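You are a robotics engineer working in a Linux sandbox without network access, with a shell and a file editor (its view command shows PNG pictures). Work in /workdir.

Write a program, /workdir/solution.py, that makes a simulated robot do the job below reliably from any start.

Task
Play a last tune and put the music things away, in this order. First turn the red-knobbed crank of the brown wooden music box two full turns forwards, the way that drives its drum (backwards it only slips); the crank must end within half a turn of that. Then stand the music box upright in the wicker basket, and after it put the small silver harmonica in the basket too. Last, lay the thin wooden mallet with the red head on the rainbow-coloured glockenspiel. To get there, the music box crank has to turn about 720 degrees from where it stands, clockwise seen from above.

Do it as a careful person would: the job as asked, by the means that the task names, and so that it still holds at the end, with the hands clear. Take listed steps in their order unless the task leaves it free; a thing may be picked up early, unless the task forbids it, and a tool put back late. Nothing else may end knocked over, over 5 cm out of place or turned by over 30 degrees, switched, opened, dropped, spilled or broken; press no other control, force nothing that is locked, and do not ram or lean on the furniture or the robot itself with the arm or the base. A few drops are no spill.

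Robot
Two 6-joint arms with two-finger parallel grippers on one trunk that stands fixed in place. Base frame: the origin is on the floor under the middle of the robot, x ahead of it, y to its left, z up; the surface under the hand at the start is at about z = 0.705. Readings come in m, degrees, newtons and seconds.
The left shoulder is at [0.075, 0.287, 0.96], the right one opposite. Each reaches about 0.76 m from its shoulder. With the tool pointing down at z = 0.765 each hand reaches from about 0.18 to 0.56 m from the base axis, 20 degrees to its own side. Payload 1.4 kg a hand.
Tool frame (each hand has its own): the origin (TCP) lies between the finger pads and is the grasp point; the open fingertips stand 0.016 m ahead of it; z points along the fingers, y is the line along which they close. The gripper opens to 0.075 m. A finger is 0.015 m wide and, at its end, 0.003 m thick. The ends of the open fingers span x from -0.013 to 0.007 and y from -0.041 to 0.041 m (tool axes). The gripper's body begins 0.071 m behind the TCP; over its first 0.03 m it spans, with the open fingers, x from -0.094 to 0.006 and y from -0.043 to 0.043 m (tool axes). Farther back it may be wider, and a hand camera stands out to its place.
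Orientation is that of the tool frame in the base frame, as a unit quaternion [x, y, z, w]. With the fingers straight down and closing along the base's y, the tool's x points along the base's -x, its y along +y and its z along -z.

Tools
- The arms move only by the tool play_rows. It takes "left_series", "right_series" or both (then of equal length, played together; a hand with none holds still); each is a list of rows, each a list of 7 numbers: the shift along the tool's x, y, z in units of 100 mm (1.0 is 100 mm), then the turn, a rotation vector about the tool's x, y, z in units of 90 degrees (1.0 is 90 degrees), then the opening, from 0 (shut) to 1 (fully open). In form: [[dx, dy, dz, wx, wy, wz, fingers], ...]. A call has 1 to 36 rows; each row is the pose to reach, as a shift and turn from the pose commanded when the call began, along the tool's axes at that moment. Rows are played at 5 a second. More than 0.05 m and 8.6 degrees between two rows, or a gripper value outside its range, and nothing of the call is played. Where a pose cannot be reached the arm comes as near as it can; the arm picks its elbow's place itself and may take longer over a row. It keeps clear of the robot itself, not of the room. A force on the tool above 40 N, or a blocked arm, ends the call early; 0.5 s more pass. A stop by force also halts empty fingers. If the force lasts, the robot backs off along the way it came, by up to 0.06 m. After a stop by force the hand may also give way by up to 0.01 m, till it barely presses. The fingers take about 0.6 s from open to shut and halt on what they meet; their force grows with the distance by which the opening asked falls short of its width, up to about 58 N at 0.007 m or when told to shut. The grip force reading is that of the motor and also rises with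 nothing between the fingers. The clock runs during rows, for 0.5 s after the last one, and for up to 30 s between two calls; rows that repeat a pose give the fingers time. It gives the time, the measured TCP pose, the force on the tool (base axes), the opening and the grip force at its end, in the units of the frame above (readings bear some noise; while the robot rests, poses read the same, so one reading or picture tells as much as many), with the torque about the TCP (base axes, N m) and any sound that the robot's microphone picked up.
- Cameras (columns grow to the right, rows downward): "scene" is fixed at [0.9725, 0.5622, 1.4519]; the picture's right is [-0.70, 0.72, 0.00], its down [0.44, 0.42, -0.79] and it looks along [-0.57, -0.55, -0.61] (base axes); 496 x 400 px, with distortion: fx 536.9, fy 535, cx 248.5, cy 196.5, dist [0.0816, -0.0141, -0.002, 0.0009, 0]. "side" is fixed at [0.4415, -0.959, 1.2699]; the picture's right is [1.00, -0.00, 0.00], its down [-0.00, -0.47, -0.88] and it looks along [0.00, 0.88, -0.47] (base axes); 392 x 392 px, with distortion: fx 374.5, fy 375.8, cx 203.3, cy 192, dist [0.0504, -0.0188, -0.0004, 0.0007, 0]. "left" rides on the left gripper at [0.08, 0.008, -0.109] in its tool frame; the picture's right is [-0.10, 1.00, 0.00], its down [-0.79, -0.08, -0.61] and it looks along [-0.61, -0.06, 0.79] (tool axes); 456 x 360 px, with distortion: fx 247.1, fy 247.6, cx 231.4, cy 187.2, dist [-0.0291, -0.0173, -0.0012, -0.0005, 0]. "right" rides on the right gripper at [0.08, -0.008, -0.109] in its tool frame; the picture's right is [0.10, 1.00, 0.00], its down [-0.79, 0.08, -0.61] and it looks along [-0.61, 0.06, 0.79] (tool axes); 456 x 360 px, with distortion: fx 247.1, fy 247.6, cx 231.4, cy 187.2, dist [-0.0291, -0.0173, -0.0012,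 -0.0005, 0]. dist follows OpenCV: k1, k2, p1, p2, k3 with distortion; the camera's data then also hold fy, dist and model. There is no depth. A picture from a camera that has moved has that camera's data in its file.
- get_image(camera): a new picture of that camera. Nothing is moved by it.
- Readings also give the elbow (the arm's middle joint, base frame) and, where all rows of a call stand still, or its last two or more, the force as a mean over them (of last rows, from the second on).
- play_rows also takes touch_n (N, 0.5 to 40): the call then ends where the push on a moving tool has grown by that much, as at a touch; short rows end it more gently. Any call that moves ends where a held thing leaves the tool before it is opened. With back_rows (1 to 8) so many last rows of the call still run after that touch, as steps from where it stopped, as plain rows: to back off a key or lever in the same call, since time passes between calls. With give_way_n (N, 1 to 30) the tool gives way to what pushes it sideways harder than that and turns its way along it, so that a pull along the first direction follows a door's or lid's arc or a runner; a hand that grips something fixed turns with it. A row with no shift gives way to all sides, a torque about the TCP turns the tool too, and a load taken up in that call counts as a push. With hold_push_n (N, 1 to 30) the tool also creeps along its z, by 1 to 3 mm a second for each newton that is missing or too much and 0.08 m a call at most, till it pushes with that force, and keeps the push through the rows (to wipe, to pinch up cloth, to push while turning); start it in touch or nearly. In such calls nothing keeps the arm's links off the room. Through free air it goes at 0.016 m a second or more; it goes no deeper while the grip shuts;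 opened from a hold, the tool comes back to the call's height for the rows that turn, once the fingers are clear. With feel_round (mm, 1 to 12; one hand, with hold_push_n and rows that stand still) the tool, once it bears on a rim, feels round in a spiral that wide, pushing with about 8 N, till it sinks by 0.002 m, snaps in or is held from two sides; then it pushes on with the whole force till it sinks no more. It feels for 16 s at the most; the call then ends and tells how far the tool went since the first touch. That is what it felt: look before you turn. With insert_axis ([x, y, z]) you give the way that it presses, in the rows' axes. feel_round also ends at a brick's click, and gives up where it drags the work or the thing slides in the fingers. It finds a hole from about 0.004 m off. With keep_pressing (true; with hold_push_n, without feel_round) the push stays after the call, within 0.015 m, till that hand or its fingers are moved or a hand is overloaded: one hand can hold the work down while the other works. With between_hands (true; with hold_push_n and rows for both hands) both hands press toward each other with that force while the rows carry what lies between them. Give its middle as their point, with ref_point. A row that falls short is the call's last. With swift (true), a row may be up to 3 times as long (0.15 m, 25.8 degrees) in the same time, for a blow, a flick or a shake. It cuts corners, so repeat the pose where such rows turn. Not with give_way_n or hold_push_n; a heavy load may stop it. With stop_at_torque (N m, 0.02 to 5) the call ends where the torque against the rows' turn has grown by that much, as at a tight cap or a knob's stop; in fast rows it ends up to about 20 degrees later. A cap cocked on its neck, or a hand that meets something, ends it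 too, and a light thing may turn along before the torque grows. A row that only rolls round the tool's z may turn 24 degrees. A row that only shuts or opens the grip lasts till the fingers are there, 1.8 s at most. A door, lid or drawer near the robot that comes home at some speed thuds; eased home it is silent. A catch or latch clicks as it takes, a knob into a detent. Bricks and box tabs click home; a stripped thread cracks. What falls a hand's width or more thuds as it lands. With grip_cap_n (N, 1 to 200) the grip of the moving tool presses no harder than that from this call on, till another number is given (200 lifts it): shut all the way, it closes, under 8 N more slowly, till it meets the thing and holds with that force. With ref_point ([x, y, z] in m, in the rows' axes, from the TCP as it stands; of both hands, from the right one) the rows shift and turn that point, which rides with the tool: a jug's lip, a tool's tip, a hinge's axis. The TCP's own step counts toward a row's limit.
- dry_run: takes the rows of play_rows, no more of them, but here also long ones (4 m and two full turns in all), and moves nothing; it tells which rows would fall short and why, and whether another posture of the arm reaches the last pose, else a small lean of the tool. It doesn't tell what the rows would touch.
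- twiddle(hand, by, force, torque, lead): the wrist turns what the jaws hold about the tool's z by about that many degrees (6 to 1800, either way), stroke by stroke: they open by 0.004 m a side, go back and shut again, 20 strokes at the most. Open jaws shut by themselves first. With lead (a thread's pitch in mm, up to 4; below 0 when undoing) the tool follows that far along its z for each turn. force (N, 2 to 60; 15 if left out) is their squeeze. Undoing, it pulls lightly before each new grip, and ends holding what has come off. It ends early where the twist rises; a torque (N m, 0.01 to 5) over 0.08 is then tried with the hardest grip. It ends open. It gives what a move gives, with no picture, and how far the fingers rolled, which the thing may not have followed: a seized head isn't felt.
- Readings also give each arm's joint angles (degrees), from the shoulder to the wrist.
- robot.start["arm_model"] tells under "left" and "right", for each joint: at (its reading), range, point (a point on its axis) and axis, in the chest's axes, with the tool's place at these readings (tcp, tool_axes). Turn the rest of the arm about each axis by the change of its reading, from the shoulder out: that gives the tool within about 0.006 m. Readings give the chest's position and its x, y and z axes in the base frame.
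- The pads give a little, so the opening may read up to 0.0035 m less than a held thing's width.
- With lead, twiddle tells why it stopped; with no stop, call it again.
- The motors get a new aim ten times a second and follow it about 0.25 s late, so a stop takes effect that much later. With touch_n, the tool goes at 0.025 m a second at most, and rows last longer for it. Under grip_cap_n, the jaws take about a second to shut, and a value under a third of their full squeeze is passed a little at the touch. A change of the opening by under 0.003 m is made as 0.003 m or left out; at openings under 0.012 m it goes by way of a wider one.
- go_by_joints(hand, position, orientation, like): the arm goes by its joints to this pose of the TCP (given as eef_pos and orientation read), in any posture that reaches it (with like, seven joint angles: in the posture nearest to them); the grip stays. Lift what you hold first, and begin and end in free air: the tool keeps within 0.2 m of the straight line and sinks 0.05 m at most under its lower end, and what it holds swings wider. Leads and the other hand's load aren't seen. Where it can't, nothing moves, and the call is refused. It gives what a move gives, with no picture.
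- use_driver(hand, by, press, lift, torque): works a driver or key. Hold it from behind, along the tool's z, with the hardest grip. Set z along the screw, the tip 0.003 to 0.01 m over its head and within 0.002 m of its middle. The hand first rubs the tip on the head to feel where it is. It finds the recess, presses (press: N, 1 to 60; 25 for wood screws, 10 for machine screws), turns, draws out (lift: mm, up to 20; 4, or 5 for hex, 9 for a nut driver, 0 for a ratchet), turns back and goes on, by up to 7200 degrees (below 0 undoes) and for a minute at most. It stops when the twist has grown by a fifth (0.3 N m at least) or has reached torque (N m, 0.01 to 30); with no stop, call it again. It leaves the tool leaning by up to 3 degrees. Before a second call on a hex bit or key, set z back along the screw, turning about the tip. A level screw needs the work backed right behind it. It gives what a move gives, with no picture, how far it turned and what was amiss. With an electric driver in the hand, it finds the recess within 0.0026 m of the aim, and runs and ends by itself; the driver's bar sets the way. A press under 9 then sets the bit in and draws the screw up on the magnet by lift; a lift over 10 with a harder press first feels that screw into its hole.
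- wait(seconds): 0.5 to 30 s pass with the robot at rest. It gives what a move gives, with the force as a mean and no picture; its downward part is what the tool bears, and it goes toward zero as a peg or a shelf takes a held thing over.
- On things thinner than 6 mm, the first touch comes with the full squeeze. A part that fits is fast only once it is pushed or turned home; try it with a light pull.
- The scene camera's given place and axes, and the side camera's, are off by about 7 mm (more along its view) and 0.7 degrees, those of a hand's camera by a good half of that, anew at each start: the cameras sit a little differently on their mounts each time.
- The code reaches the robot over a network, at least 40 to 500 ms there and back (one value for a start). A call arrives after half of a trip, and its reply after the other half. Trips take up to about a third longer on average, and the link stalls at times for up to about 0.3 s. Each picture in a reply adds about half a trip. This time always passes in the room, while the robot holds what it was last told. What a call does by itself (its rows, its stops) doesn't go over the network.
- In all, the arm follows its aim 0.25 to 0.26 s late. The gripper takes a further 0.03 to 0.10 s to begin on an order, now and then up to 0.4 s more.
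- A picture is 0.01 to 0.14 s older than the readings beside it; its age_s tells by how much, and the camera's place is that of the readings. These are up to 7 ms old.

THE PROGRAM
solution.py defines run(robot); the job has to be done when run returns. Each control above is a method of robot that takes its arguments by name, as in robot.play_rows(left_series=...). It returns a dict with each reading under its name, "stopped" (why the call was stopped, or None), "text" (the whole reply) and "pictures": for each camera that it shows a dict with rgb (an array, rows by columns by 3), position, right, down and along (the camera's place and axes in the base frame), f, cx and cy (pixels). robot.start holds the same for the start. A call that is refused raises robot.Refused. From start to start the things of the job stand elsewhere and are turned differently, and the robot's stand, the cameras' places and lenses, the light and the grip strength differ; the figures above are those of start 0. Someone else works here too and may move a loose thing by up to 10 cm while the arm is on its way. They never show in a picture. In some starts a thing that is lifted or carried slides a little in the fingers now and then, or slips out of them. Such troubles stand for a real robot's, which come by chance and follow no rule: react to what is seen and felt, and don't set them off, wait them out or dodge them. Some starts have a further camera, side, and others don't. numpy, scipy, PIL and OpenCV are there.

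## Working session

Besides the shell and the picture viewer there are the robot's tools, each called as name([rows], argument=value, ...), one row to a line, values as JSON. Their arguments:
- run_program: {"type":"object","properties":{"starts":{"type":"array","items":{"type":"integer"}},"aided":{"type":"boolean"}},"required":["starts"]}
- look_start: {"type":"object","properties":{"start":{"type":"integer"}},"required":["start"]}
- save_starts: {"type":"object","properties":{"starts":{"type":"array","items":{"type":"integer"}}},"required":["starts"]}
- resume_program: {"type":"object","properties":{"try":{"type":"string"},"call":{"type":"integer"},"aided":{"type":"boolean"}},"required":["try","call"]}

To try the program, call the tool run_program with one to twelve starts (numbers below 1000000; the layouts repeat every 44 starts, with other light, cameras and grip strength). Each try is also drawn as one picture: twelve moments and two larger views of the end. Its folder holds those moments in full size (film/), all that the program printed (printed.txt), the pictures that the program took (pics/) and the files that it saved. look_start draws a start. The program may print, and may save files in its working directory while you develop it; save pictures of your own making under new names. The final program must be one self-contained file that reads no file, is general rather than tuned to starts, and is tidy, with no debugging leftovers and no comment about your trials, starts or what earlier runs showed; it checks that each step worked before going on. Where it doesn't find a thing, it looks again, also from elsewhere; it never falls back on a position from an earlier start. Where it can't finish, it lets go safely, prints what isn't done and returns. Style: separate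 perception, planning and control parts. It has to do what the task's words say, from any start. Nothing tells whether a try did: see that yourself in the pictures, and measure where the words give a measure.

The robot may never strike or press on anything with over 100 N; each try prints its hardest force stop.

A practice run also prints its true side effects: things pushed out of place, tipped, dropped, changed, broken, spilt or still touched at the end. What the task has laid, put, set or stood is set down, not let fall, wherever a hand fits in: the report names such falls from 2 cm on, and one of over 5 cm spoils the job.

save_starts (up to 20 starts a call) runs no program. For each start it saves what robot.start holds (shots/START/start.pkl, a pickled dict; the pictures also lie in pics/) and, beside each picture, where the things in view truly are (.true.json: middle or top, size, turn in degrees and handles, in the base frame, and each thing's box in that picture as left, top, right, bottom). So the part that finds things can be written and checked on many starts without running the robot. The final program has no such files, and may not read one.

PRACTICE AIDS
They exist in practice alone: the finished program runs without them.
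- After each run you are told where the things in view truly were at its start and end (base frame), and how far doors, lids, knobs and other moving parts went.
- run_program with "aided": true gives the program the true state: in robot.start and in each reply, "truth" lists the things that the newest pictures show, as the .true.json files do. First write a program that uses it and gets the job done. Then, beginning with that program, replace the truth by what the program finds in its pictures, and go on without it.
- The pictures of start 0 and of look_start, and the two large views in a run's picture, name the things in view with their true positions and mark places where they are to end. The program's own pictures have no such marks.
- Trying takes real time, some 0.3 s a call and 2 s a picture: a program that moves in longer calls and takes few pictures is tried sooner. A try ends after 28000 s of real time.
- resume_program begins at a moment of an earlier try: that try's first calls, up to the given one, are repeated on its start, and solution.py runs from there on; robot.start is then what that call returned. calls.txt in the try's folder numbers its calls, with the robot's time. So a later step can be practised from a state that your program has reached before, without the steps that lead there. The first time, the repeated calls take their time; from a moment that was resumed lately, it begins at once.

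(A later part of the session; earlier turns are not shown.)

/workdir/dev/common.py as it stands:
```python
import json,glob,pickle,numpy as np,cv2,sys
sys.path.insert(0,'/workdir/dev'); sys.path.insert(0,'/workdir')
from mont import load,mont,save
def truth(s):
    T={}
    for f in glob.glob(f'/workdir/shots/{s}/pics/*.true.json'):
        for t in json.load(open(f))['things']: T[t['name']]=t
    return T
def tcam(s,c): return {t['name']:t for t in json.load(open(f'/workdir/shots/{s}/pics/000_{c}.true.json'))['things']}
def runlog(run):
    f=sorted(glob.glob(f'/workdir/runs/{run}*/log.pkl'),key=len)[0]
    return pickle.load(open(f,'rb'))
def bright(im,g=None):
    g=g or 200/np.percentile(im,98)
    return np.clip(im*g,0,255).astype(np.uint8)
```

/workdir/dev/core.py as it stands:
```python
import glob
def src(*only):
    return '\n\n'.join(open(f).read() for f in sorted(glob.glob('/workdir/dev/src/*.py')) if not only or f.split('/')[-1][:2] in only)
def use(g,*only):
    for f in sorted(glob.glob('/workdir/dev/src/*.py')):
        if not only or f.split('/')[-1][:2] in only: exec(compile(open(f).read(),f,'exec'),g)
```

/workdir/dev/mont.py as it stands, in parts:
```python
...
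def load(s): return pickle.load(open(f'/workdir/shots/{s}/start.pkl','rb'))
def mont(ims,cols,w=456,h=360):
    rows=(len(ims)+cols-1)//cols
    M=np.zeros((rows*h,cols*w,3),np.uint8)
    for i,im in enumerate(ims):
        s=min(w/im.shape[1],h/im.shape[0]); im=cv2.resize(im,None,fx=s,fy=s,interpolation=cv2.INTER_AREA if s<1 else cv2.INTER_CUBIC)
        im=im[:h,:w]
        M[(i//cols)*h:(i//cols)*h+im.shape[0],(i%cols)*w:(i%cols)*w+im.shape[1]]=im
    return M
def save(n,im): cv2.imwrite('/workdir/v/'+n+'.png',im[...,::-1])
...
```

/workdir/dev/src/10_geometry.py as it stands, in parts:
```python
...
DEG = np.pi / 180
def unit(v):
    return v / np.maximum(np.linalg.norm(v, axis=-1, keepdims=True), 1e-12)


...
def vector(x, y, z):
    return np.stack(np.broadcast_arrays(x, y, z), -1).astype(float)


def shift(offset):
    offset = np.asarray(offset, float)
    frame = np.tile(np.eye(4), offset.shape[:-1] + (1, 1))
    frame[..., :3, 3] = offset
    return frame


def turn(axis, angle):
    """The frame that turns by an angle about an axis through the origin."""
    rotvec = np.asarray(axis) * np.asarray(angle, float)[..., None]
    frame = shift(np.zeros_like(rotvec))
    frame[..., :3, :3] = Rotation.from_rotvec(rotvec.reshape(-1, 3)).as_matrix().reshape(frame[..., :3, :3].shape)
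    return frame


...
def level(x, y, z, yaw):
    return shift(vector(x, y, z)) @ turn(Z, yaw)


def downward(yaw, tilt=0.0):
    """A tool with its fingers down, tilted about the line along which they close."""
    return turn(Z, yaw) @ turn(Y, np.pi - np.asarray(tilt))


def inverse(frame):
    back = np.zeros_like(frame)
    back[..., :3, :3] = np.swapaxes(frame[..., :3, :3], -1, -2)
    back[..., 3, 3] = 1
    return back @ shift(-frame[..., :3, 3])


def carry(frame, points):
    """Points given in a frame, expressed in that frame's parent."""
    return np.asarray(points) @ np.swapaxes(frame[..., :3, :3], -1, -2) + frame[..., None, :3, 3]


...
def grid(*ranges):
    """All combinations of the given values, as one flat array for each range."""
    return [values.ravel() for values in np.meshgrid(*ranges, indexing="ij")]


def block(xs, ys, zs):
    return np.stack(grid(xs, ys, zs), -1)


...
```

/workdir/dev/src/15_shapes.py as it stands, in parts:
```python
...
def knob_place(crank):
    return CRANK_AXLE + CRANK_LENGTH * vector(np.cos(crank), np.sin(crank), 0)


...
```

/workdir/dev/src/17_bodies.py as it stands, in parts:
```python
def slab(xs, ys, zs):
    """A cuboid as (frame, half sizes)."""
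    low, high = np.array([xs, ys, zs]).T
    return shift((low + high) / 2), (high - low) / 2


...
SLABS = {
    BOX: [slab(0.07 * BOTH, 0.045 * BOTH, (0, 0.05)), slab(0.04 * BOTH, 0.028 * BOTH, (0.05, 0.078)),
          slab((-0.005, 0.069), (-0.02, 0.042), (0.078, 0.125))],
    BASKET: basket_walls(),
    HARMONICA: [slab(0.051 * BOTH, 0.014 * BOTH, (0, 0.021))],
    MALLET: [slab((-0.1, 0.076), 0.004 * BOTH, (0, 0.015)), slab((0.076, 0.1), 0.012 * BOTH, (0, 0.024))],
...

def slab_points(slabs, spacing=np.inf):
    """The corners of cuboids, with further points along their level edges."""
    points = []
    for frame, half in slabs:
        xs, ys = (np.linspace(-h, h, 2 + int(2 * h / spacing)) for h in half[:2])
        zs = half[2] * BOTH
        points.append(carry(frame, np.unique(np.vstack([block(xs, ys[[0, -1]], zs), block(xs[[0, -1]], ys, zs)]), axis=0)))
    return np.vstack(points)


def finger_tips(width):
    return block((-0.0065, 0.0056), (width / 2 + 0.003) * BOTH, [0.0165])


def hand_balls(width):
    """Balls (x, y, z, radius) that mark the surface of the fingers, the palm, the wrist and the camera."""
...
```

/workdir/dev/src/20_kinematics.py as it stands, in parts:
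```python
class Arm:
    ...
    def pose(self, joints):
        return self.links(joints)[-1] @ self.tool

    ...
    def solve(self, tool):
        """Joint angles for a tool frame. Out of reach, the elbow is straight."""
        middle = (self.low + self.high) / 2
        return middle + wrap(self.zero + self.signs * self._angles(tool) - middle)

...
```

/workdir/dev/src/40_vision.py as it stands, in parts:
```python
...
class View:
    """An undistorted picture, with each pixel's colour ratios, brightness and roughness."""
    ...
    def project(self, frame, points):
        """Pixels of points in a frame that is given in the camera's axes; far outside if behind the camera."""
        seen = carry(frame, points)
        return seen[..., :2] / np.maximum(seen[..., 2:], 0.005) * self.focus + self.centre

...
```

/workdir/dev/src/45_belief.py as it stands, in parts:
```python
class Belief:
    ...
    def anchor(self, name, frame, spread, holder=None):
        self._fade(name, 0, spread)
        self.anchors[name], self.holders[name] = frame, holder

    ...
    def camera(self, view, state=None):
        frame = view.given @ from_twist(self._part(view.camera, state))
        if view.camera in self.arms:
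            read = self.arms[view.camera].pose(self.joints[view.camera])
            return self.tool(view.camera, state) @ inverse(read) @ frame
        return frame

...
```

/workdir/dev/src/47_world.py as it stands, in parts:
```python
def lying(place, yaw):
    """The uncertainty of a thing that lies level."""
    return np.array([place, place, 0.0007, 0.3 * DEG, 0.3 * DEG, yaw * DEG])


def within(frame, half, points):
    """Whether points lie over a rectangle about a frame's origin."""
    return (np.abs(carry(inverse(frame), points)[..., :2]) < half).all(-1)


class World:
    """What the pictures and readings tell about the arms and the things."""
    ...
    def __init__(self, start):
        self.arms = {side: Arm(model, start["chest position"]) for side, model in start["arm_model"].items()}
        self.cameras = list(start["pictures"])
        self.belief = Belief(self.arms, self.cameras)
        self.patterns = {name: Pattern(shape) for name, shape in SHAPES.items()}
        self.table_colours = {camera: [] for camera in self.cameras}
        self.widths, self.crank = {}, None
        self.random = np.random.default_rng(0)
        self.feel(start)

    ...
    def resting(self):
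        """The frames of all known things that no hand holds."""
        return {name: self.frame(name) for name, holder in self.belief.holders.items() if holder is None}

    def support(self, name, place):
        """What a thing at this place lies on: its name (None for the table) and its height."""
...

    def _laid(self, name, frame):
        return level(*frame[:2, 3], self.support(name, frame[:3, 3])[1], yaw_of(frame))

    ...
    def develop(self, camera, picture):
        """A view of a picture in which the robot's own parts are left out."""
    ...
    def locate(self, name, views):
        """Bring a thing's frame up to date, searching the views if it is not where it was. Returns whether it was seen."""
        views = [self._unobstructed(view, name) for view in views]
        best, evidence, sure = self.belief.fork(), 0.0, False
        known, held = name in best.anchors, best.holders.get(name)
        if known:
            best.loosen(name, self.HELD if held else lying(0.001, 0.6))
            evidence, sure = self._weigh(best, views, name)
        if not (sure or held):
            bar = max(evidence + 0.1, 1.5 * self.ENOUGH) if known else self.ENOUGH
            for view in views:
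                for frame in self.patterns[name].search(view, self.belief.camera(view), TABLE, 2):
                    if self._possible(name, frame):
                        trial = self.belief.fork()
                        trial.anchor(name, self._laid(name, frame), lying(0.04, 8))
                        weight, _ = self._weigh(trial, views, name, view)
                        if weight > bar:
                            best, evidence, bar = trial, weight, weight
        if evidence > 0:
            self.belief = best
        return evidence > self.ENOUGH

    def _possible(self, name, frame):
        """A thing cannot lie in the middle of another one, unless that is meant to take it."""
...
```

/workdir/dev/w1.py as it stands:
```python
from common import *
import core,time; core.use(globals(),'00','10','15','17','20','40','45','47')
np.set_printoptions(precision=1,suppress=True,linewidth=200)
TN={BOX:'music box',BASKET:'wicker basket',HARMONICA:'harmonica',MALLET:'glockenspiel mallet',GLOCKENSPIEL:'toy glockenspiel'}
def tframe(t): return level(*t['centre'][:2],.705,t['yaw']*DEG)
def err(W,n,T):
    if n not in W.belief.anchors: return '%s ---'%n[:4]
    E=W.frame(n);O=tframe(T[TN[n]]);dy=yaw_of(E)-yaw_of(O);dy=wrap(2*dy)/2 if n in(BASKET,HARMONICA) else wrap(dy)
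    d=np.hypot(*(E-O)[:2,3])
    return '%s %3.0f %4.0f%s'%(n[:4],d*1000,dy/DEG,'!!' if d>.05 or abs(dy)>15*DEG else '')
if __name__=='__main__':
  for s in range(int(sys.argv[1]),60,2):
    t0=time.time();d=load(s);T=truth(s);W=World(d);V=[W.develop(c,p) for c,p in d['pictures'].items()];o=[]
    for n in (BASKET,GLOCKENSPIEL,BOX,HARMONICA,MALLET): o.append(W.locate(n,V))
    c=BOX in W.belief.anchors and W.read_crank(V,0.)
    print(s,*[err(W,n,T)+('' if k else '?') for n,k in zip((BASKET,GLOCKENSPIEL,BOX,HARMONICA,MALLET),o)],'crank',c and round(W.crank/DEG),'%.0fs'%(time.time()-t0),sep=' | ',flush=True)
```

View /workdir/v/a.png

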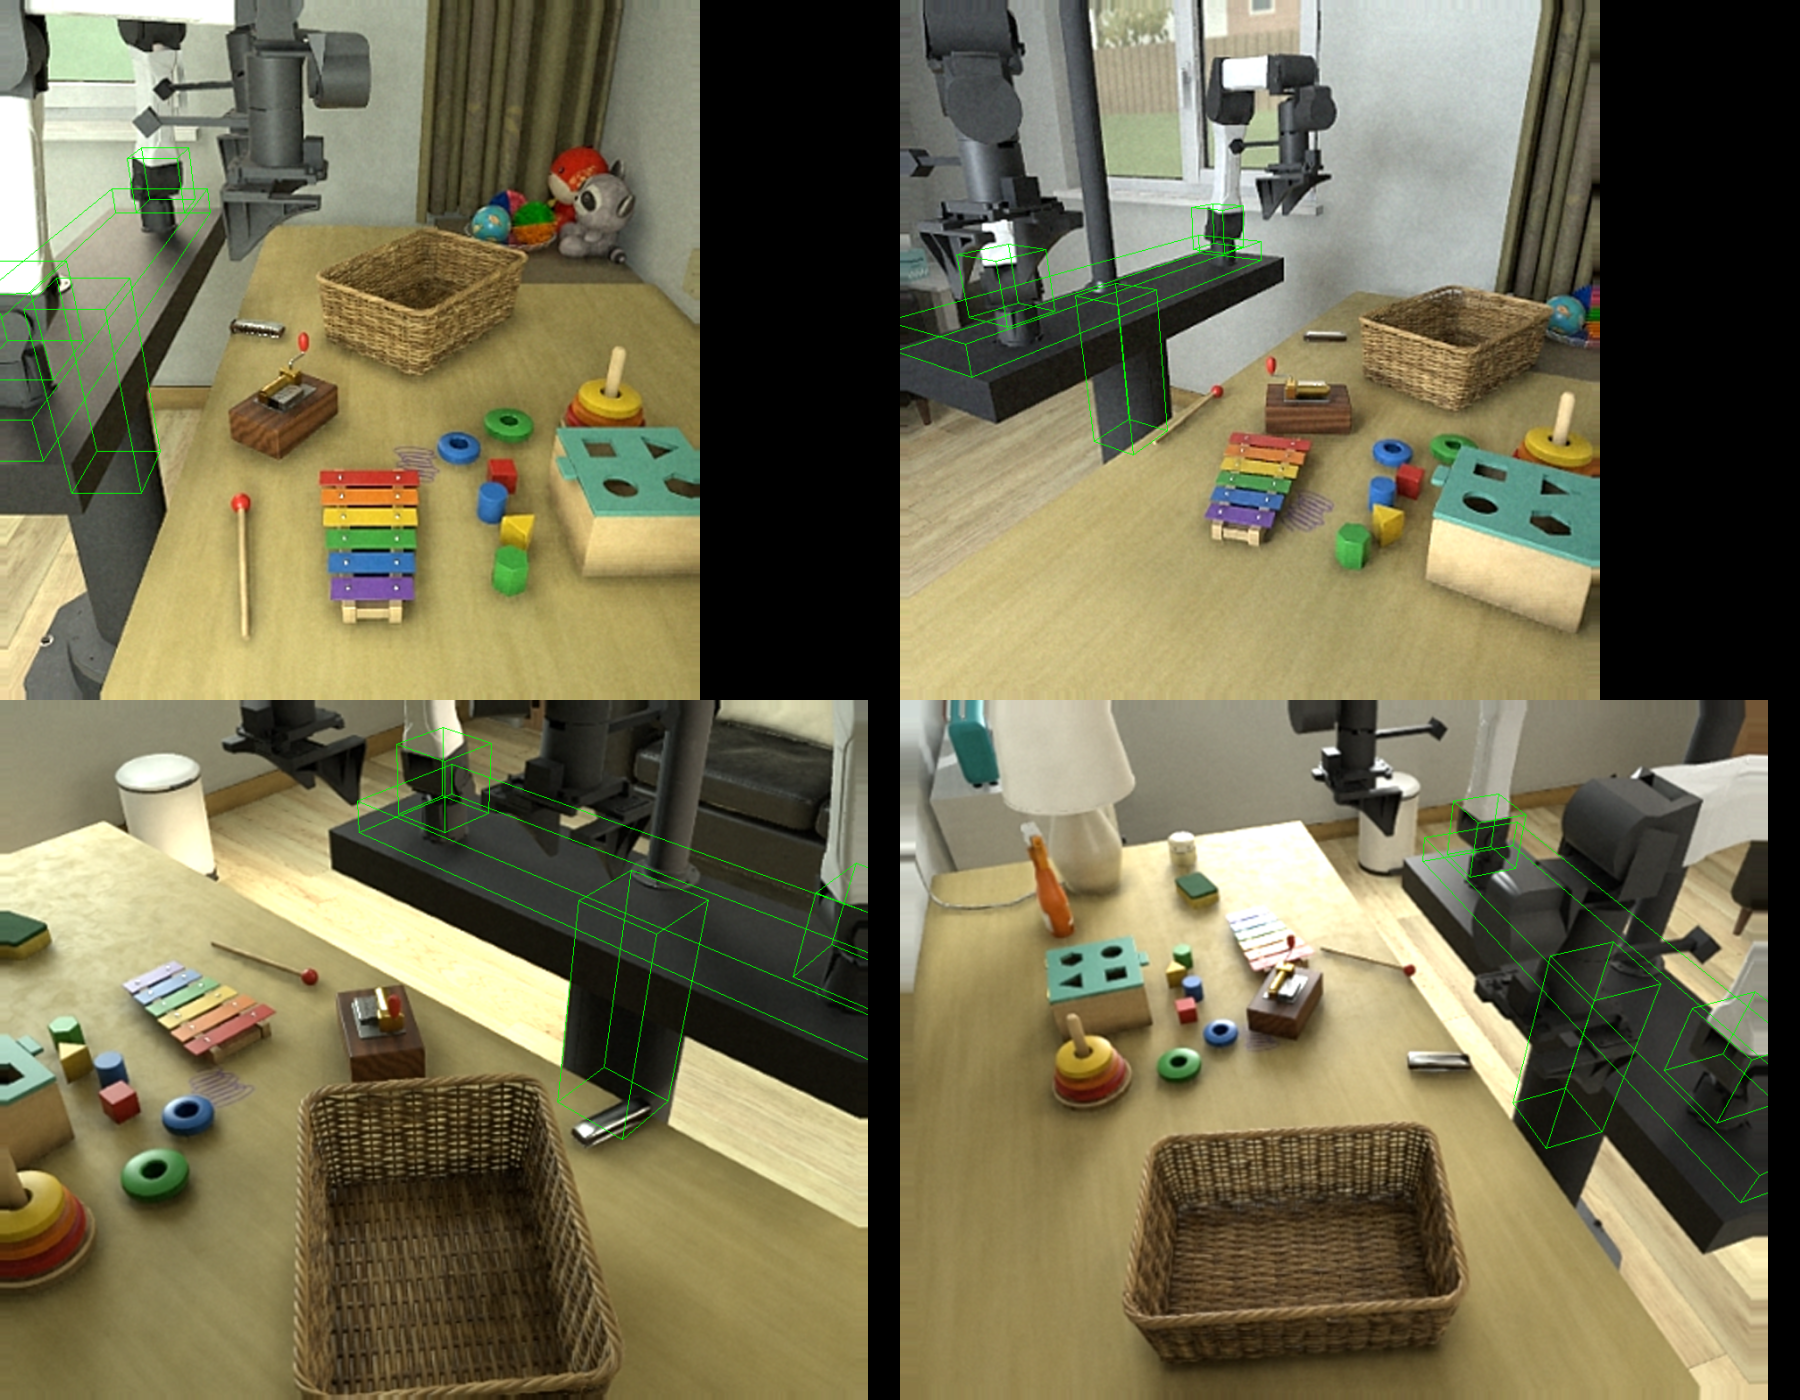

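```bash
cd /workdir/dev; cat > q.py <<'E'
from w1 import *
np.set_printoptions(precision=3)
def tri(obs):
    A=np.zeros((3,3));b=np.zeros(3)
    for s,c,px,sg in obs:
        v=View(c,load(s)['pictures'][c]);r=unit(v.given[:3,:3]@np.r_[(np.array(px)-v.centre)/v.focus,1])*[1,sg,1];e=v.given[:3,3]*[1,sg,1];M=np.eye(3)-np.outer(r,r);A+=M;b+=M@e
    return np.linalg.solve(A,b)
print(tri([(0,'scene',(189,73.5),1),(3,'side',(53,215),1),(7,'scene',(287,99),1),(3,'side',(214,145),-1),(7,'scene',(427,293),-1)]))
print(tri([(0,'scene',(190,95),1),(3,'side',(53,235.5),1),(7,'scene',(412,315),-1)]))
E
python q.py
```

```text
[ 0.188 -0.406  0.856]
[ 0.205 -0.418  0.806]
```

```bash
cd /workdir/dev; cat > q.py <<'E'
from w1 import *
ims=[]
for s,c in((0,'side'),(3,'side'),(0,'scene'),(7,'scene'),(0,'right'),(2,'left')):
    d=load(s);W=World(d);V={k:W.develop(k,p) for k,p in d['pictures'].items()}
    for n in (BASKET,GLOCKENSPIEL,BOX): W.locate(n,list(V.values()))
    v=V[c];im=cv2.resize(bright(v.rgb,200/np.percentile(v.rgb,90)),None,fx=2,fy=2,interpolation=cv2.INTER_CUBIC);E=inverse(W.belief.camera(v))
    for sl,col in [(slab((-.1,.19),(-.41,.41),(.806,.856)),(0,255,0)),(slab((-.1,.16),(-.41,.41),(.806,.856)),(255,0,0))]:
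        P=slab_points([sl])
        for i in range(8):
            for j in range(i):
                if (np.abs(P[i]-P[j])>1e-6).sum()==1:
                    L=np.linspace(P[i],P[j],30);L=L[carry(E,L)[:,2]>.05]
                    if len(L)>1: cv2.polylines(im,[(v.project(E,L)*2+.5).astype(np.int32)],False,col,1)
    ims.append(im)
save('a',mont(ims,3,640,540))
E
rm -f ../v/a.png; python q.py
```

```text
(no output)
```

View /workdir/v/a.png

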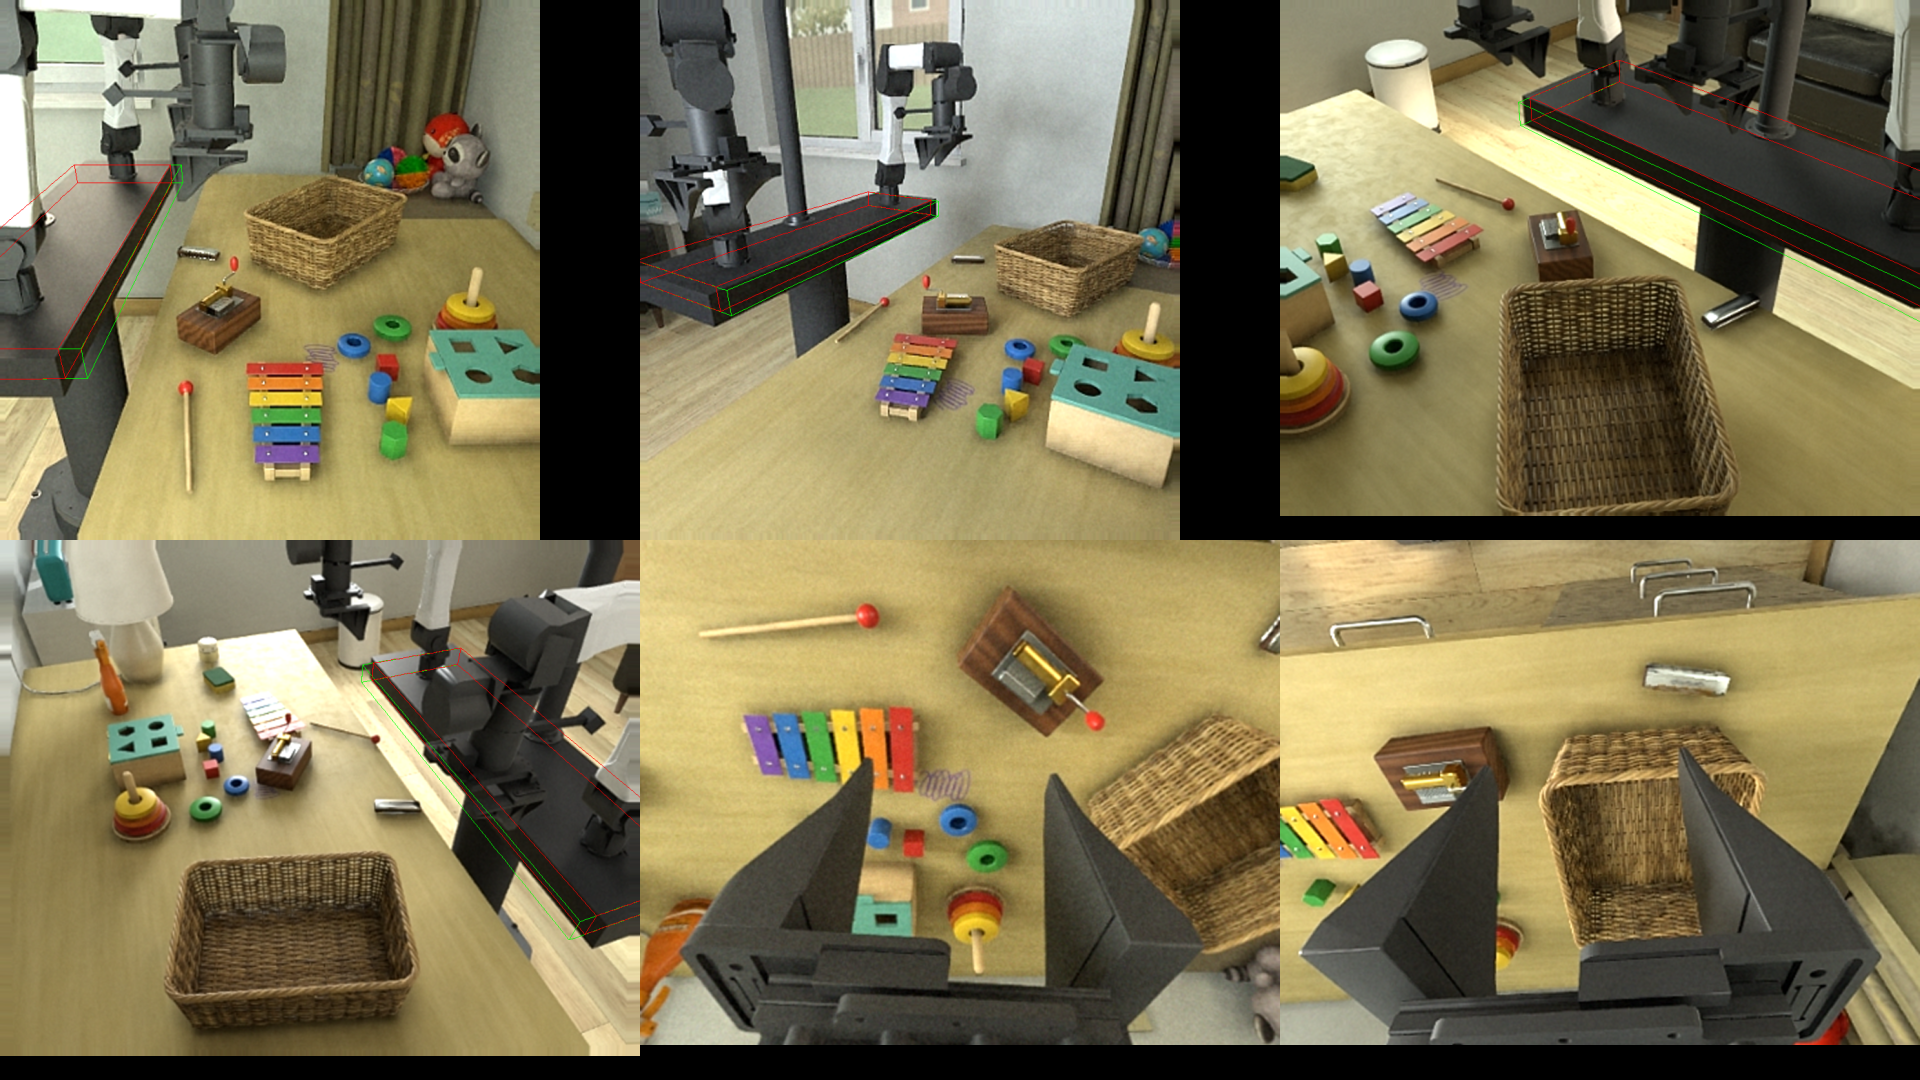

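```bash
cd /workdir/dev
python - <<'E'
p='src/17_bodies.py';s=open(p).read()
s=s.replace('''

def slab_points''','''TRUNK = [slab((-0.1, 0.18), 0.42 * BOTH, (0.8, 0.857))] + [slab((0, 0.11), y + 0.045 * BOTH, (0.857, 1.05))
                                                           for y in (-0.3, 0, 0.3)]


def slab_points''',1)
open(p,'w').write(s)
E
cat > src/50_reach.py <<'E'
# ======================================================================================
# Planning: how the hand gets somewhere
# ======================================================================================

CRUISE = TABLE + BASKET_HEIGHT + 0.035
LEAST_BEND, MOST_LEAN = 22 * DEG, 60 * DEG


@dataclass
class Body:
    """A hand with its load, in the tool frame: balls on its surface, and the points on which it would stand."""
    balls: np.ndarray
    feet: np.ndarray
    load: np.ndarray = None

    @staticmethod
    def empty(opening):
        return Body(hand_balls(opening), finger_tips(opening))

    @staticmethod
    def holding(name, load, opening):
        points = carry(load, slab_points(SLABS[name][:1 if name == BOX else None], 0.04))
        return Body(np.vstack([hand_balls(opening), np.c_[points, np.zeros(len(points))]]),
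                    np.vstack([finger_tips(opening), carry(load, slab_points(SLABS[name]))]), load)

    def lowest(self, tools):
        return (carry(tools, self.balls[:, :3])[..., 2] - self.balls[:, 3]).min(-1)


def clearance(tools, balls, obstacles, far=0.04):
    """The smallest gap between the balls and the cuboids for each tool frame, counted up to a limit."""
    flat = tools.reshape(-1, 4, 4).astype(np.float32)
    points, radii = balls[:, :3].astype(np.float32), balls[:, 3].astype(np.float32)
    places = carry(flat, points)
    low, high = places.min(1) - radii.max() - far, places.max(1) + radii.max() + far
    gaps = np.full(len(flat), far)
    for frame, half in obstacles:
        extent = np.abs(frame[:3, :3]) @ half
        near = ((low < frame[:3, 3] + extent) & (high > frame[:3, 3] - extent)).all(1)
        beyond = np.abs(carry(inverse(frame).astype(np.float32), places[near].reshape(-1, 3))) - half.astype(np.float32)
        x, y, z = np.maximum(beyond, 0).T
        distance = np.sqrt(x * x + y * y + z * z).reshape(-1, len(points)) - radii
        gaps[near] = np.minimum(gaps[near], distance.min(1))
    return gaps.reshape(tools.shape[:-2])


def pivoted(frames, point, axis, angle):
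    return shift(point) @ turn(axis, angle) @ shift(-point) @ frames


class Reach:
    """Postures and paths of one arm, in true joint angles."""

    def __init__(self, world, side):
        self.world, self.side, self.arm = world, side, world.arms[side]

    def margin(self, joints):
        """How far the joints are from their nearest limit."""
        read = joints - self.world.belief.error(self.side)
        margins = np.minimum(read - self.arm.low, self.arm.high - read)
        margins[..., 2] = np.where(joints[..., 2] < LEAST_BEND - DEG, -1, self.arm.high[2] - read[..., 2] + 10 * DEG)
        return margins.min(-1)

    def stance(self, tools, feet):
        """Lean tool frames outward just as far as the arm needs to reach them, with the feet staying in
        their place and at their height. Returns the frames and the leans."""
        flat = tools.reshape(-1, 4, 4).copy()
        short = self.arm.solve(flat)[:, 2] < LEAST_BEND
        leans = np.zeros(len(flat))
        if short.any():
            upright, places = flat[short], carry(flat[short], feet)
            middle, lowest = places.mean(1), places[..., 2].min(1)
            axis = np.cross(unit((middle - self.arm.points[0]) * [1, 1, 0]), Z)

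            def leaning(angle):
                frames = pivoted(upright, middle, axis, angle)
                frames[:, 2, 3] += lowest - carry(frames, feet)[..., 2].min(1)
                return frames

            enough = np.full(short.sum(), MOST_LEAN)
            for step in MOST_LEAN / 2 ** np.arange(1, 8):
                enough -= step * (self.arm.solve(leaning(enough - step))[:, 2] >= LEAST_BEND)
            flat[short], leans[short] = leaning(enough), enough
        return flat.reshape(tools.shape), leans.reshape(tools.shape[:-2])

    def column(self, tools, body, shares):
        """Frames straight above the given ones, at these shares of the way up to cruising height."""
        rise = np.maximum(CRUISE - body.lowest(tools), 0)[..., None] * shares
        return self.stance(shift(rise[..., None] * Z) @ tools[..., None, :, :], body.feet)

    def rate(self, tools, body, obstacles, most_lean, keep=400):
        """What it costs to come down to each tool frame from above; infinite where that cannot be done."""
        costs = np.zeros(len(tools))
        for shares, allowed in (([0.0], most_lean), ([0.25, 0.5, 0.75, 1.0], MOST_LEAN)):
            order = np.argsort(costs)[:keep if shares[0] else None]
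            order, total = order[np.isfinite(costs[order])], np.full(len(tools), np.inf)
            frames, leans = self.column(tools[order], body, np.array(shares))
            margin, lean = self.margin(self.arm.solve(frames)).min(1), leans.max(1)
            fine = (margin > 3 * DEG) & (lean < allowed)
            gap = clearance(frames[fine], body.balls, obstacles).min(1)
            cost = ((lean[fine] / allowed) ** 2 + np.clip(1 - margin[fine] / (12 * DEG), 0, 1) ** 2
                    + np.clip((0.032 - gap) / 0.02, 0, None) ** 2)
            total[order[fine]] = np.where(gap > 0.007, np.maximum(costs[order[fine]], cost), np.inf)
            costs = total
        return costs

    def vertical(self, tool, body, heights):
        """Joint angles along a vertical line through a tool frame."""
        return self.arm.solve(self.stance(shift(np.multiply.outer(heights, Z)) @ tool, body.feet)[0])

    def above(self, tool, body):
        return self.arm.solve(self.column(tool, body, np.ones(1))[0][0])

    def transit(self, goal, body):
        """A path to the given joint angles that stays at cruising height and keeps the load upright."""
        share = np.linspace(0, 1, 25)[1:-1]
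        tools = self.arm.pose(self.world.joints(self.side) * (1 - share[:, None]) + goal * share[:, None])
        if body.load is not None:
            up = (tools @ body.load)[:, :3, 2]
            tools = pivoted(tools, tools[:, :3, 3], unit(np.cross(up, Z)), np.arccos(up[:, 2].clip(-1, 1)))
        tools[:, 2, 3] += np.maximum(CRUISE - body.lowest(tools), 0)
        arches = shift(np.multiply.outer(np.outer([0, 0.03, 0.06, 0.1], np.sqrt(np.sin(np.pi * share))), Z)) @ tools
        arches = self.stance(arches, body.feet)[0]
        best = np.argmax(clearance(arches, body.balls, TRUNK, 0.03).sum(1).round(3))
        error = self.world.belief.error(self.side)
        path = self.arm.solve(arches[best]).clip(self.arm.low + error + 2 * DEG, self.arm.high + error - 2 * DEG)
        return np.vstack([path, goal])

    def parked(self):
        side = np.sign(self.arm.points[0, 1])
        return self.arm.solve(shift([0.2, 0.56 * side, 1.0]) @ downward(60 * DEG * side))

    def vantage(self, point, distance):
        """Joint angles from which the hand's camera has a point well in view, at about this distance."""
        away = point - self.arm.points[0]
        bearing = np.arctan2(away[1], away[0])
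        radius, height, tilt = grid(np.arange(0.22, 0.56, 0.02), np.arange(0.9, 1.15, 0.03), np.arange(-20, 61, 5) * DEG)
        tools = level(*self.arm.points[0, :2], 0, bearing) @ shift(vector(radius, 0, height)) @ downward(0, tilt)
        joints, body = self.arm.solve(tools), Body.empty(FULL_OPENING)
        ray = carry(inverse(tools), [point])[:, 0] - [0.08, 0, -0.109]
        cost = ((np.arctan2(-ray[:, 0], ray[:, 2]) / DEG - 20) / 8) ** 2 + (tilt / (40 * DEG)) ** 2
        cost += ((np.linalg.norm(ray, axis=1) - distance) / 0.05) ** 2
        fine = (self.margin(joints) > 5 * DEG) & (body.lowest(tools) > CRUISE) & (clearance(tools, body.balls, TRUNK) > 0.03)
        return joints[np.argmin(np.where(fine, cost, np.inf))]
E
cat > src/55_plans.py <<'E'
# ======================================================================================
# Planning: where to take hold of things, where to set them down, and how to turn the crank
# ======================================================================================

@dataclass
class Grip:
    """The tool's frame in a thing's frame, the width that it holds and the opening with which it comes."""
    frame: np.ndarray
    width: float
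    opening: float
    cost: float


def box_grips():
    """The wooden case is wider than the jaws, so the box is held by its gear housing or by its comb's bar."""
    grips = [Grip(shift([0.026, 0.011, 0.074]) @ downward(0, tilt * DEG), 0.0295, 0.052, cost)
             for tilt, cost in ((10, 0), (25, 0.1), (38, 0.3), (48, 0.7))]
    grips.append(Grip(shift([0.028, 0.011, 0.076]) @ downward(np.pi, 8 * DEG), 0.0295, 0.052, 0.4))
    return grips + [Grip(shift([-0.0075, y, 0.071]) @ downward(-np.pi / 2, tilt * DEG), 0.0457, 0.064, cost)
                    for y, tilt, cost in ((-0.016, 0, 1.5), (-0.018, 20, 1.6), (-0.02, 38, 2.0))]


def stick_grips(places, width, opening, gap):
    """Grips across a long thing, with the fingertips this far above the table."""
    grips = []
    for (x, extra), yaw in zip(2 * places, np.repeat([0, np.pi], len(places))):
        for tilt in np.radians([0, 15, 30, -12, -24]):
            frame = downward(yaw, tilt)
            height = gap - carry(frame, finger_tips(0))[:, 2].min()
            grips.append(Grip(shift([x, 0, height]) @ frame, width, opening, extra + (tilt / (40 * DEG)) ** 2))
    return grips


GRIPS = {BOX: box_grips(),
         HARMONICA: stick_grips([(0, 0), (-0.022, 0.5), (0.022, 0.5)], 0.026, 0.056, 0.003),
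         MALLET: stick_grips([(0.04, 0), (0.01, 0.6)], 0.007, 0.04, 0.0)}
PICK_LEAN = {BOX: 10 * DEG, HARMONICA: 15 * DEG, MALLET: 25 * DEG}
PLACE_LEAN = {BOX: 14 * DEG, HARMONICA: 30 * DEG, MALLET: 40 * DEG}
HOSTS = {BOX: BASKET, HARMONICA: BASKET, MALLET: GLOCKENSPIEL}
LET_GO = 0.016


@dataclass
class Transfer:
    cost: float
    side: str
    grip: Grip
    goal: np.ndarray


@dataclass
class Stroke:
    side: str
    cranks: np.ndarray
    flip: float


class Planner:
    """Chooses among grips, hands and places by rating many of them."""
    STAGING_COST = 2.5
    KNOB_IN_TOOL, STRADDLE, KNOB_LAG = np.array([-0.01, 0, 0.003]), 0.0315, 17 * DEG

    def __init__(self, world):
        self.world = world
        self.reach = {side: Reach(world, side) for side in world.arms}

    def obstacles(self, *ignored, **moved):
        things = {**self.world.resting(), **moved}
        return TRUNK + [(frame @ piece, half) for name, frame in things.items() if name not in ignored
                        for piece, half in SLABS[name]]

    def grips(self, name):
        """The grips of a thing; of the box, those in whose way the knob does not stand."""
        def unblocked(grip):
            x, y, _ = carry(inverse(grip.frame), [knob_place(self.world.crank)])[0]
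            return x > 0.02 or abs(y) + KNOB_RADIUS < grip.opening / 2 or abs(y) > grip.opening / 2 + 0.024

        return [grip for grip in GRIPS[name] if name != BOX or unblocked(grip)]

    def pick_costs(self, name, side, grip, frames, obstacles):
        return grip.cost + self.reach[side].rate(frames @ grip.frame, Body.empty(grip.opening), obstacles, PICK_LEAN[name])

    def place_costs(self, name, side, grip, frames, obstacles, keep=400):
        body = Body.holding(name, inverse(grip.frame), grip.width + LET_GO)
        return self.reach[side].rate(frames @ grip.frame, body, obstacles, PLACE_LEAN[name], keep)

    @staticmethod
    def goals(name, host):
        """Frames in which a thing is in the basket or on the glockenspiel, and what speaks against each."""
        if name == MALLET:
            y, yaw, flip = grid([0, -0.008, 0.008, -0.016, 0.016], np.radians([0, -12, 12]), [0, np.pi])
            frames = level(-0.018 * np.cos(flip), y, BAR_TOP, yaw + flip)
            return host @ frames, (y / 0.016) ** 2 + (yaw / (20 * DEG)) ** 2
        x, y, yaw = grid(np.arange(-0.12, 0.121, 0.02), np.arange(-0.064, 0.065, 0.016), np.arange(0, 360, 15) * DEG)
        frames = level(x, y, BASKET_FLOOR, yaw)
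        frames = frames[within(np.eye(4), BASKET_INSIDE - 0.008, carry(frames, slab_points(SLABS[name][:1]))).all(1)]
        return host @ frames, np.zeros(len(frames))

    def settings(self, name, side, grip, host):
        """The goals on a host for a thing in this grip, with their costs. The box leaves room for the harmonica."""
        frames, costs = self.goals(name, host)
        obstacles = self.obstacles(name, GLOCKENSPIEL if name == MALLET else None, **{HOSTS[name]: host})
        costs += self.place_costs(name, side, grip, frames, obstacles, 120)
        if name == BOX:
            for i in np.flatnonzero(np.isfinite(costs)):
                costs[i] += self._room_left(host, frames[i])
        return frames, costs

    def _room_left(self, basket, box):
        if not np.array_equal(getattr(self, "_room", [None])[0], basket):
            self._room = basket, *self._harmonica_room(basket)
        _, points, costs = self._room
        beyond = np.abs(carry(inverse(box), points.reshape(-1, 3))[:, :2]) - SLABS[BOX][0][1][:2]
        gaps = np.linalg.norm(np.maximum(beyond, 0), axis=1).reshape(points.shape[:2]).min(1, initial=1)
        return np.min(costs + np.clip((0.04 - gaps) / 0.02, 0, None) ** 2, initial=4.0)

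    def _harmonica_room(self, basket):
        """The low points of hand and harmonica for each good way to put it into an empty basket, and its cost."""
        frames, _ = self.goals(HARMONICA, basket)
        obstacles, points, costs = self.obstacles(BOX, HARMONICA, **{BASKET: basket}), [], []
        outline = np.vstack([slab_points(SLABS[HARMONICA], 0.04), block((0, 0.06), 0.04 * BOTH, [0])])
        for side in self.reach:
            for grip in GRIPS[HARMONICA][:3]:
                cost = grip.cost + self.place_costs(HARMONICA, side, grip, frames, obstacles, 200)
                points.append(carry(frames[np.isfinite(cost)], outline))
                costs.append(cost[np.isfinite(cost)])
        return np.vstack(points), np.concatenate(costs)

    def finishes(self, name, host):
        """For each hand and grip that can set a thing on its host, the best way to do so."""
        ways = []
        for side in self.reach:
            for grip in self.grips(name):
                frames, costs = self.settings(name, side, grip, host)
                if np.isfinite(costs.min()):
                    ways.append(Transfer(costs.min(), side, grip, frames[costs.argmin()]))
        return ways

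    def spots(self, name, count=500):
        """Frames in which a thing would stand free on the table, within the area that the things span."""
        random, things = np.random.default_rng(0), self.world.resting()
        frames = level(random.uniform(0.25, 0.56, 20 * count), random.uniform(-0.4, 0.4, 20 * count), TABLE,
                       random.uniform(0, 2 * np.pi, 20 * count))
        outline = slab_points(SLABS[name][:1 if name == BOX else None], 0.04)
        frames = frames[self.world.bare(carry(frames, outline)).all(1)]
        if BASKET in things:
            frames = frames[~within(things[BASKET], BASKET_OUTSIDE, frames[:, :3, 3])]
        return frames[clearance(frames, np.c_[outline, np.zeros(len(outline))], self.obstacles(name)) > 0.015][:count]

    def transfer(self, name, for_winding=False):
        """The best next move of a thing: to its host, or to a spot from which it can be taken there."""
        obstacles, now = self.obstacles(name), self.world.frame(name)[None]
        picks = [Transfer(self.pick_costs(name, side, grip, now, obstacles)[0], side, grip, None)
                 for side in self.reach for grip in self.grips(name)]
        picks = sorted((pick for pick in picks if np.isfinite(pick.cost)), key=lambda pick: pick.cost)
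        finishes = sorted(self.finishes(name, self.world.frame(HOSTS[name])), key=lambda finish: finish.cost + finish.grip.cost)
        ways = [Transfer(pick.cost + finish.cost, pick.side, pick.grip, finish.goal) for pick in picks for finish in finishes
                if pick.side == finish.side and pick.grip is finish.grip and not for_winding]
        if picks and not any(way.cost < self.STAGING_COST + picks[0].cost + finishes[0].cost for way in ways):
            spots = self.spots(name)
            onward = np.min([self.pick_costs(name, finish.side, finish.grip, spots, obstacles) + finish.cost
                             for finish in finishes[:6]] + [np.full(len(spots), 10 if for_winding else np.inf)], 0)
            if for_winding:
                onward += self.winding_costs(spots)
            for pick in picks[:6] if len(spots) else ():
                costs = pick.cost + self.STAGING_COST + onward + self.place_costs(name, pick.side, pick.grip, spots, obstacles)
                ways.append(Transfer(costs.min(), pick.side, pick.grip, spots[costs.argmin()]))
        return min((way for way in ways if np.isfinite(way.cost)), key=lambda way: way.cost, default=None)

    def crank_tools(self, box, cranks, flip):
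        """Tool frames in which the fingers stand before and behind the knob."""
        return box @ shift(knob_place(cranks)) @ downward(cranks + flip) @ shift(-self.KNOB_IN_TOOL)

    def crank_body(self):
        return Body(hand_balls(self.STRADDLE), self.KNOB_IN_TOOL[None])

    def crank_costs(self, side, boxes, cranks, flip):
        tools = self.crank_tools(boxes[:, None], cranks, flip).reshape(-1, 4, 4)
        costs = self.reach[side].rate(tools, self.crank_body(), self.obstacles(BOX), 38 * DEG, len(tools))
        return costs.reshape(len(boxes), len(cranks))

    def winding_costs(self, boxes):
        """How hard the worst stretch of a full turn is for a box in each of these frames."""
        cranks = np.arange(0, 360, 20) * DEG
        costs = np.array([self.crank_costs(side, boxes, cranks, flip) for side in self.reach for flip in (0, np.pi)])
        return np.maximum(costs, np.roll(costs, 1, -1)).min(0).max(-1)

    def stroke(self, goal, last_side):
        """The stroke that takes the knob farthest toward a crank angle, or None."""
        crank = self.world.crank
        span = min(abs(goal - crank) + self.KNOB_LAG, 220 * DEG)
        steps = np.linspace(0, span, int(span / (6 * DEG)) + 2)
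        cranks, best, most = crank + np.sign(goal - crank) * steps, None, 0
        for side in self.reach:
            for flip in (0, np.pi):
                costs = np.maximum.accumulate(self.crank_costs(side, self.world.frame(BOX)[None], cranks, flip)[0])
                gains = (steps - self.KNOB_LAG) / (1 + 0.4 * costs) * (1 if side == last_side else 0.5)
                if gains.max() > most:
                    best, most = Stroke(side, cranks[:gains.argmax() + 1], flip), gains.max()
        return best
E
python - <<'E'
p='/workdir/dev/src/47_world.py';s=open(p).read()
s=s.replace('''    def _laid(self''','''    def bare(self, points):
        """Whether points lie over the part of the table that things have been seen to rest on and between."""
        hull = cv2.convexHull(np.vstack(self.footprints).astype(np.float32))[:, 0]
        outward = unit((np.roll(hull, -1, 0) - hull)[:, ::-1] * [1, -1])
        return (points[..., :2] @ outward.T < (hull * outward).sum(1) + 0.01).all(-1)

    def _laid(self''',1)
s=s.replace("self.widths, self.crank = {}, None","self.widths, self.crank, self.footprints = {}, None, []")
s=s.replace('''        if evidence > 0:
            self.belief = best
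''','''        if evidence > 0:
            self.belief = best
        if evidence > 3 * self.ENOUGH and not held:
            self.footprints.append(carry(self.frame(name), slab_points(SLABS[name]))[:, :2])
''')
open(p,'w').write(s)
E
cat > p1.py <<'E'
from w1 import *
core.use(globals(),'50','55')
def ideal(s):
    d=load(s);T=truth(s);W=World(d);W.crank=0.
    for n,k in TN.items(): W.belief.anchor(n,tframe(T[k]),lying(.001,1));W.footprints.append(carry(W.frame(n),slab_points(SLABS[n]))[:,:2])
    return W
def gi(n,g): return [i for i,k in enumerate(GRIPS[n]) if k is g][0]
if __name__=='__main__':
  for s in range(int(sys.argv[1]),44,2):
    t0=time.time();W=ideal(s);P=Planner(W);o=['%d wind %.1f'%(s,P.winding_costs(W.frame(BOX)[None])[0])]
    for n in(BOX,HARMONICA,MALLET):
        t='';
        for k in range(3):
            w=P.transfer(n)
            if w is None: t+=' NONE';break
            t+=' %s%d:%.1f'%(w.side[0],gi(n,w.grip),w.cost);W.belief.anchor(n,w.goal,lying(.001,1))
            if W.support(n,w.goal[:3,3])[0]: break
        o.append(n[:4]+t)
    print(*o,'%.0fs'%(time.time()-t0),sep=' | ',flush=True)
E
cat > par.sh <<'E'
export OMP_NUM_THREADS=1 OPENBLAS_NUM_THREADS=1; f=$1; shift; (timeout 560 python $f 0 "$@" > o0.txt 2>&1 &  timeout 560 python $f 1 "$@" > o1.txt 2>&1; wait); cat o0.txt o1.txt | sort -n -s
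E
bash par.sh p1.py
```

```text
0 wind 0.0 | musi l7:2.5 | harm NONE | mall r10:0.0 | 5s
1 wind inf | musi NONE | harm NONE | mall r1:0.7 | 4s
2 wind 0.0 | musi l0:1.7 | harm NONE | mall r0:0.1 | 5s
3 wind 0.3 | musi l4:1.7 | harm l18:0.9 | mall r0:0.0 | 5s
4 wind 0.4 | musi r4:4.2 l0:0.6 | harm l24:5.4 l0:0.6 | mall r0:0.2 | 10s
5 wind 0.4 | musi l0:1.9 | harm l11:2.6 | mall r0:0.0 | 5s
6 wind 0.3 | musi l0:0.9 | harm l15:0.4 | mall r10:0.0 | 5s
7 wind 0.0 | musi r4:3.5 l0:0.6 | harm l23:2.3 | mall r14:1.0 | 6s
8 wind inf | musi r6:6.4 l4:2.3 | harm l12:3.3 | mall r11:0.1 | 5s
9 wind 0.1 | musi r4:9.9 l3:6.8 | harm NONE | mall r3:0.3 | 5s
10 wind 1.0 | musi l7:6.3 | harm l12:2.6 | mall r10:0.1 | 4s
11 wind 0.1 | musi r0:3.1 l0:0.6 | harm l0:0.4 | mall r10:0.0 | 6s
12 wind inf | musi l4:1.6 | harm NONE | mall r1:0.6 | 4s
13 wind 0.2 | musi l4:0.7 | harm NONE | mall r13:0.9 | 4s
14 wind 0.4 | musi l4:1.8 | harm NONE | mall r10:0.3 | 4s
15 wind 0.4 | musi l0:0.5 | harm NONE | mall r14:0.6 | 4s
16 wind 0.0 | musi r4:3.6 l0:0.7 | harm l15:1.4 | mall r0:0.0 | 5s
17 wind 0.5 | musi l0:0.4 | harm l15:0.6 | mall r0:0.8 | 4s
18 wind 0.7 | musi l0:0.5 | harm l3:1.6 | mall l10:0.1 | 4s
19 wind 0.7 | musi l2:1.7 | harm l15:2.0 | mall r16:2.1 | 4s
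20 wind 0.0 | musi l7:2.7 | harm l25:1.1 | mall r0:0.3 | 4s
21 wind 0.4 | musi r1:6.9 l3:4.3 | harm l5:2.7 | mall r0:0.4 | 5s
22 wind 0.4 | musi r4:3.6 l4:0.7 | harm l0:0.7 | mall r0:0.0 | 6s
23 wind 0.9 | musi r3:5.1 l0:1.5 | harm l11:3.0 | mall r0:0.1 | 5s
24 wind 0.6 | musi r2:7.7 l1:4.6 | harm NONE | mall r10:0.1 | 4s
25 wind 0.0 | musi r4:1.2 | harm NONE | mall r15:2.0 | 5s
26 wind 0.5 | musi l0:2.0 | harm l11:2.0 | mall r13:1.6 | 5s
27 wind 0.0 | musi r4:4.4 l4:1.5 | harm NONE | mall r0:0.0 | 5s
28 wind 0.0 | musi l0:0.7 | harm l15:0.4 | mall r0:0.0 | 5s
29 wind 0.0 | musi l4:1.8 | harm l1:1.8 | mall r0:0.0 | 4s
30 wind inf | musi r3:3.7 | harm NONE | mall r10:0.0 | 5s
31 wind 0.0 | musi l4:1.4 | harm l15:2.1 | mall r0:0.0 | 4s
32 wind inf | musi l0:3.0 | harm NONE | mall r10:0.0 | 4s
33 wind 0.0 | musi l4:1.3 | harm l5:1.8 | mall r0:0.0 | 4s
34 wind inf | musi l4:2.1 | harm l3:1.2 | mall r0:0.1 | 4s
35 wind 0.0 | musi l4:0.9 | harm l0:1.5 | mall r0:0.0 | 5s
36 wind 0.0 | musi r4:3.6 l4:0.7 | harm l0:0.8 | mall r10:0.0 | 5s
37 wind 0.2 | musi l0:0.6 | harm l18:1.2 | mall l11:0.2 | 4s
38 wind inf | musi r0:6.8 l3:4.2 | harm l8:2.9 | mall r0:0.1 | 4s
39 wind 1.1 | musi l0:1.0 | harm NONE | mall r10:0.0 | 4s
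40 wind 0.5 | musi NONE | harm NONE | mall r10:0.1 | 4s
41 wind 0.4 | musi r2:3.4 | harm NONE | mall r13:0.1 | 5s
42 wind inf | musi l0:1.1 | harm NONE | mall r1:0.5 | 4s
43 wind 0.5 | musi r2:6.7 l4:3.9 | harm NONE | mall r0:0.1 | 5s
```

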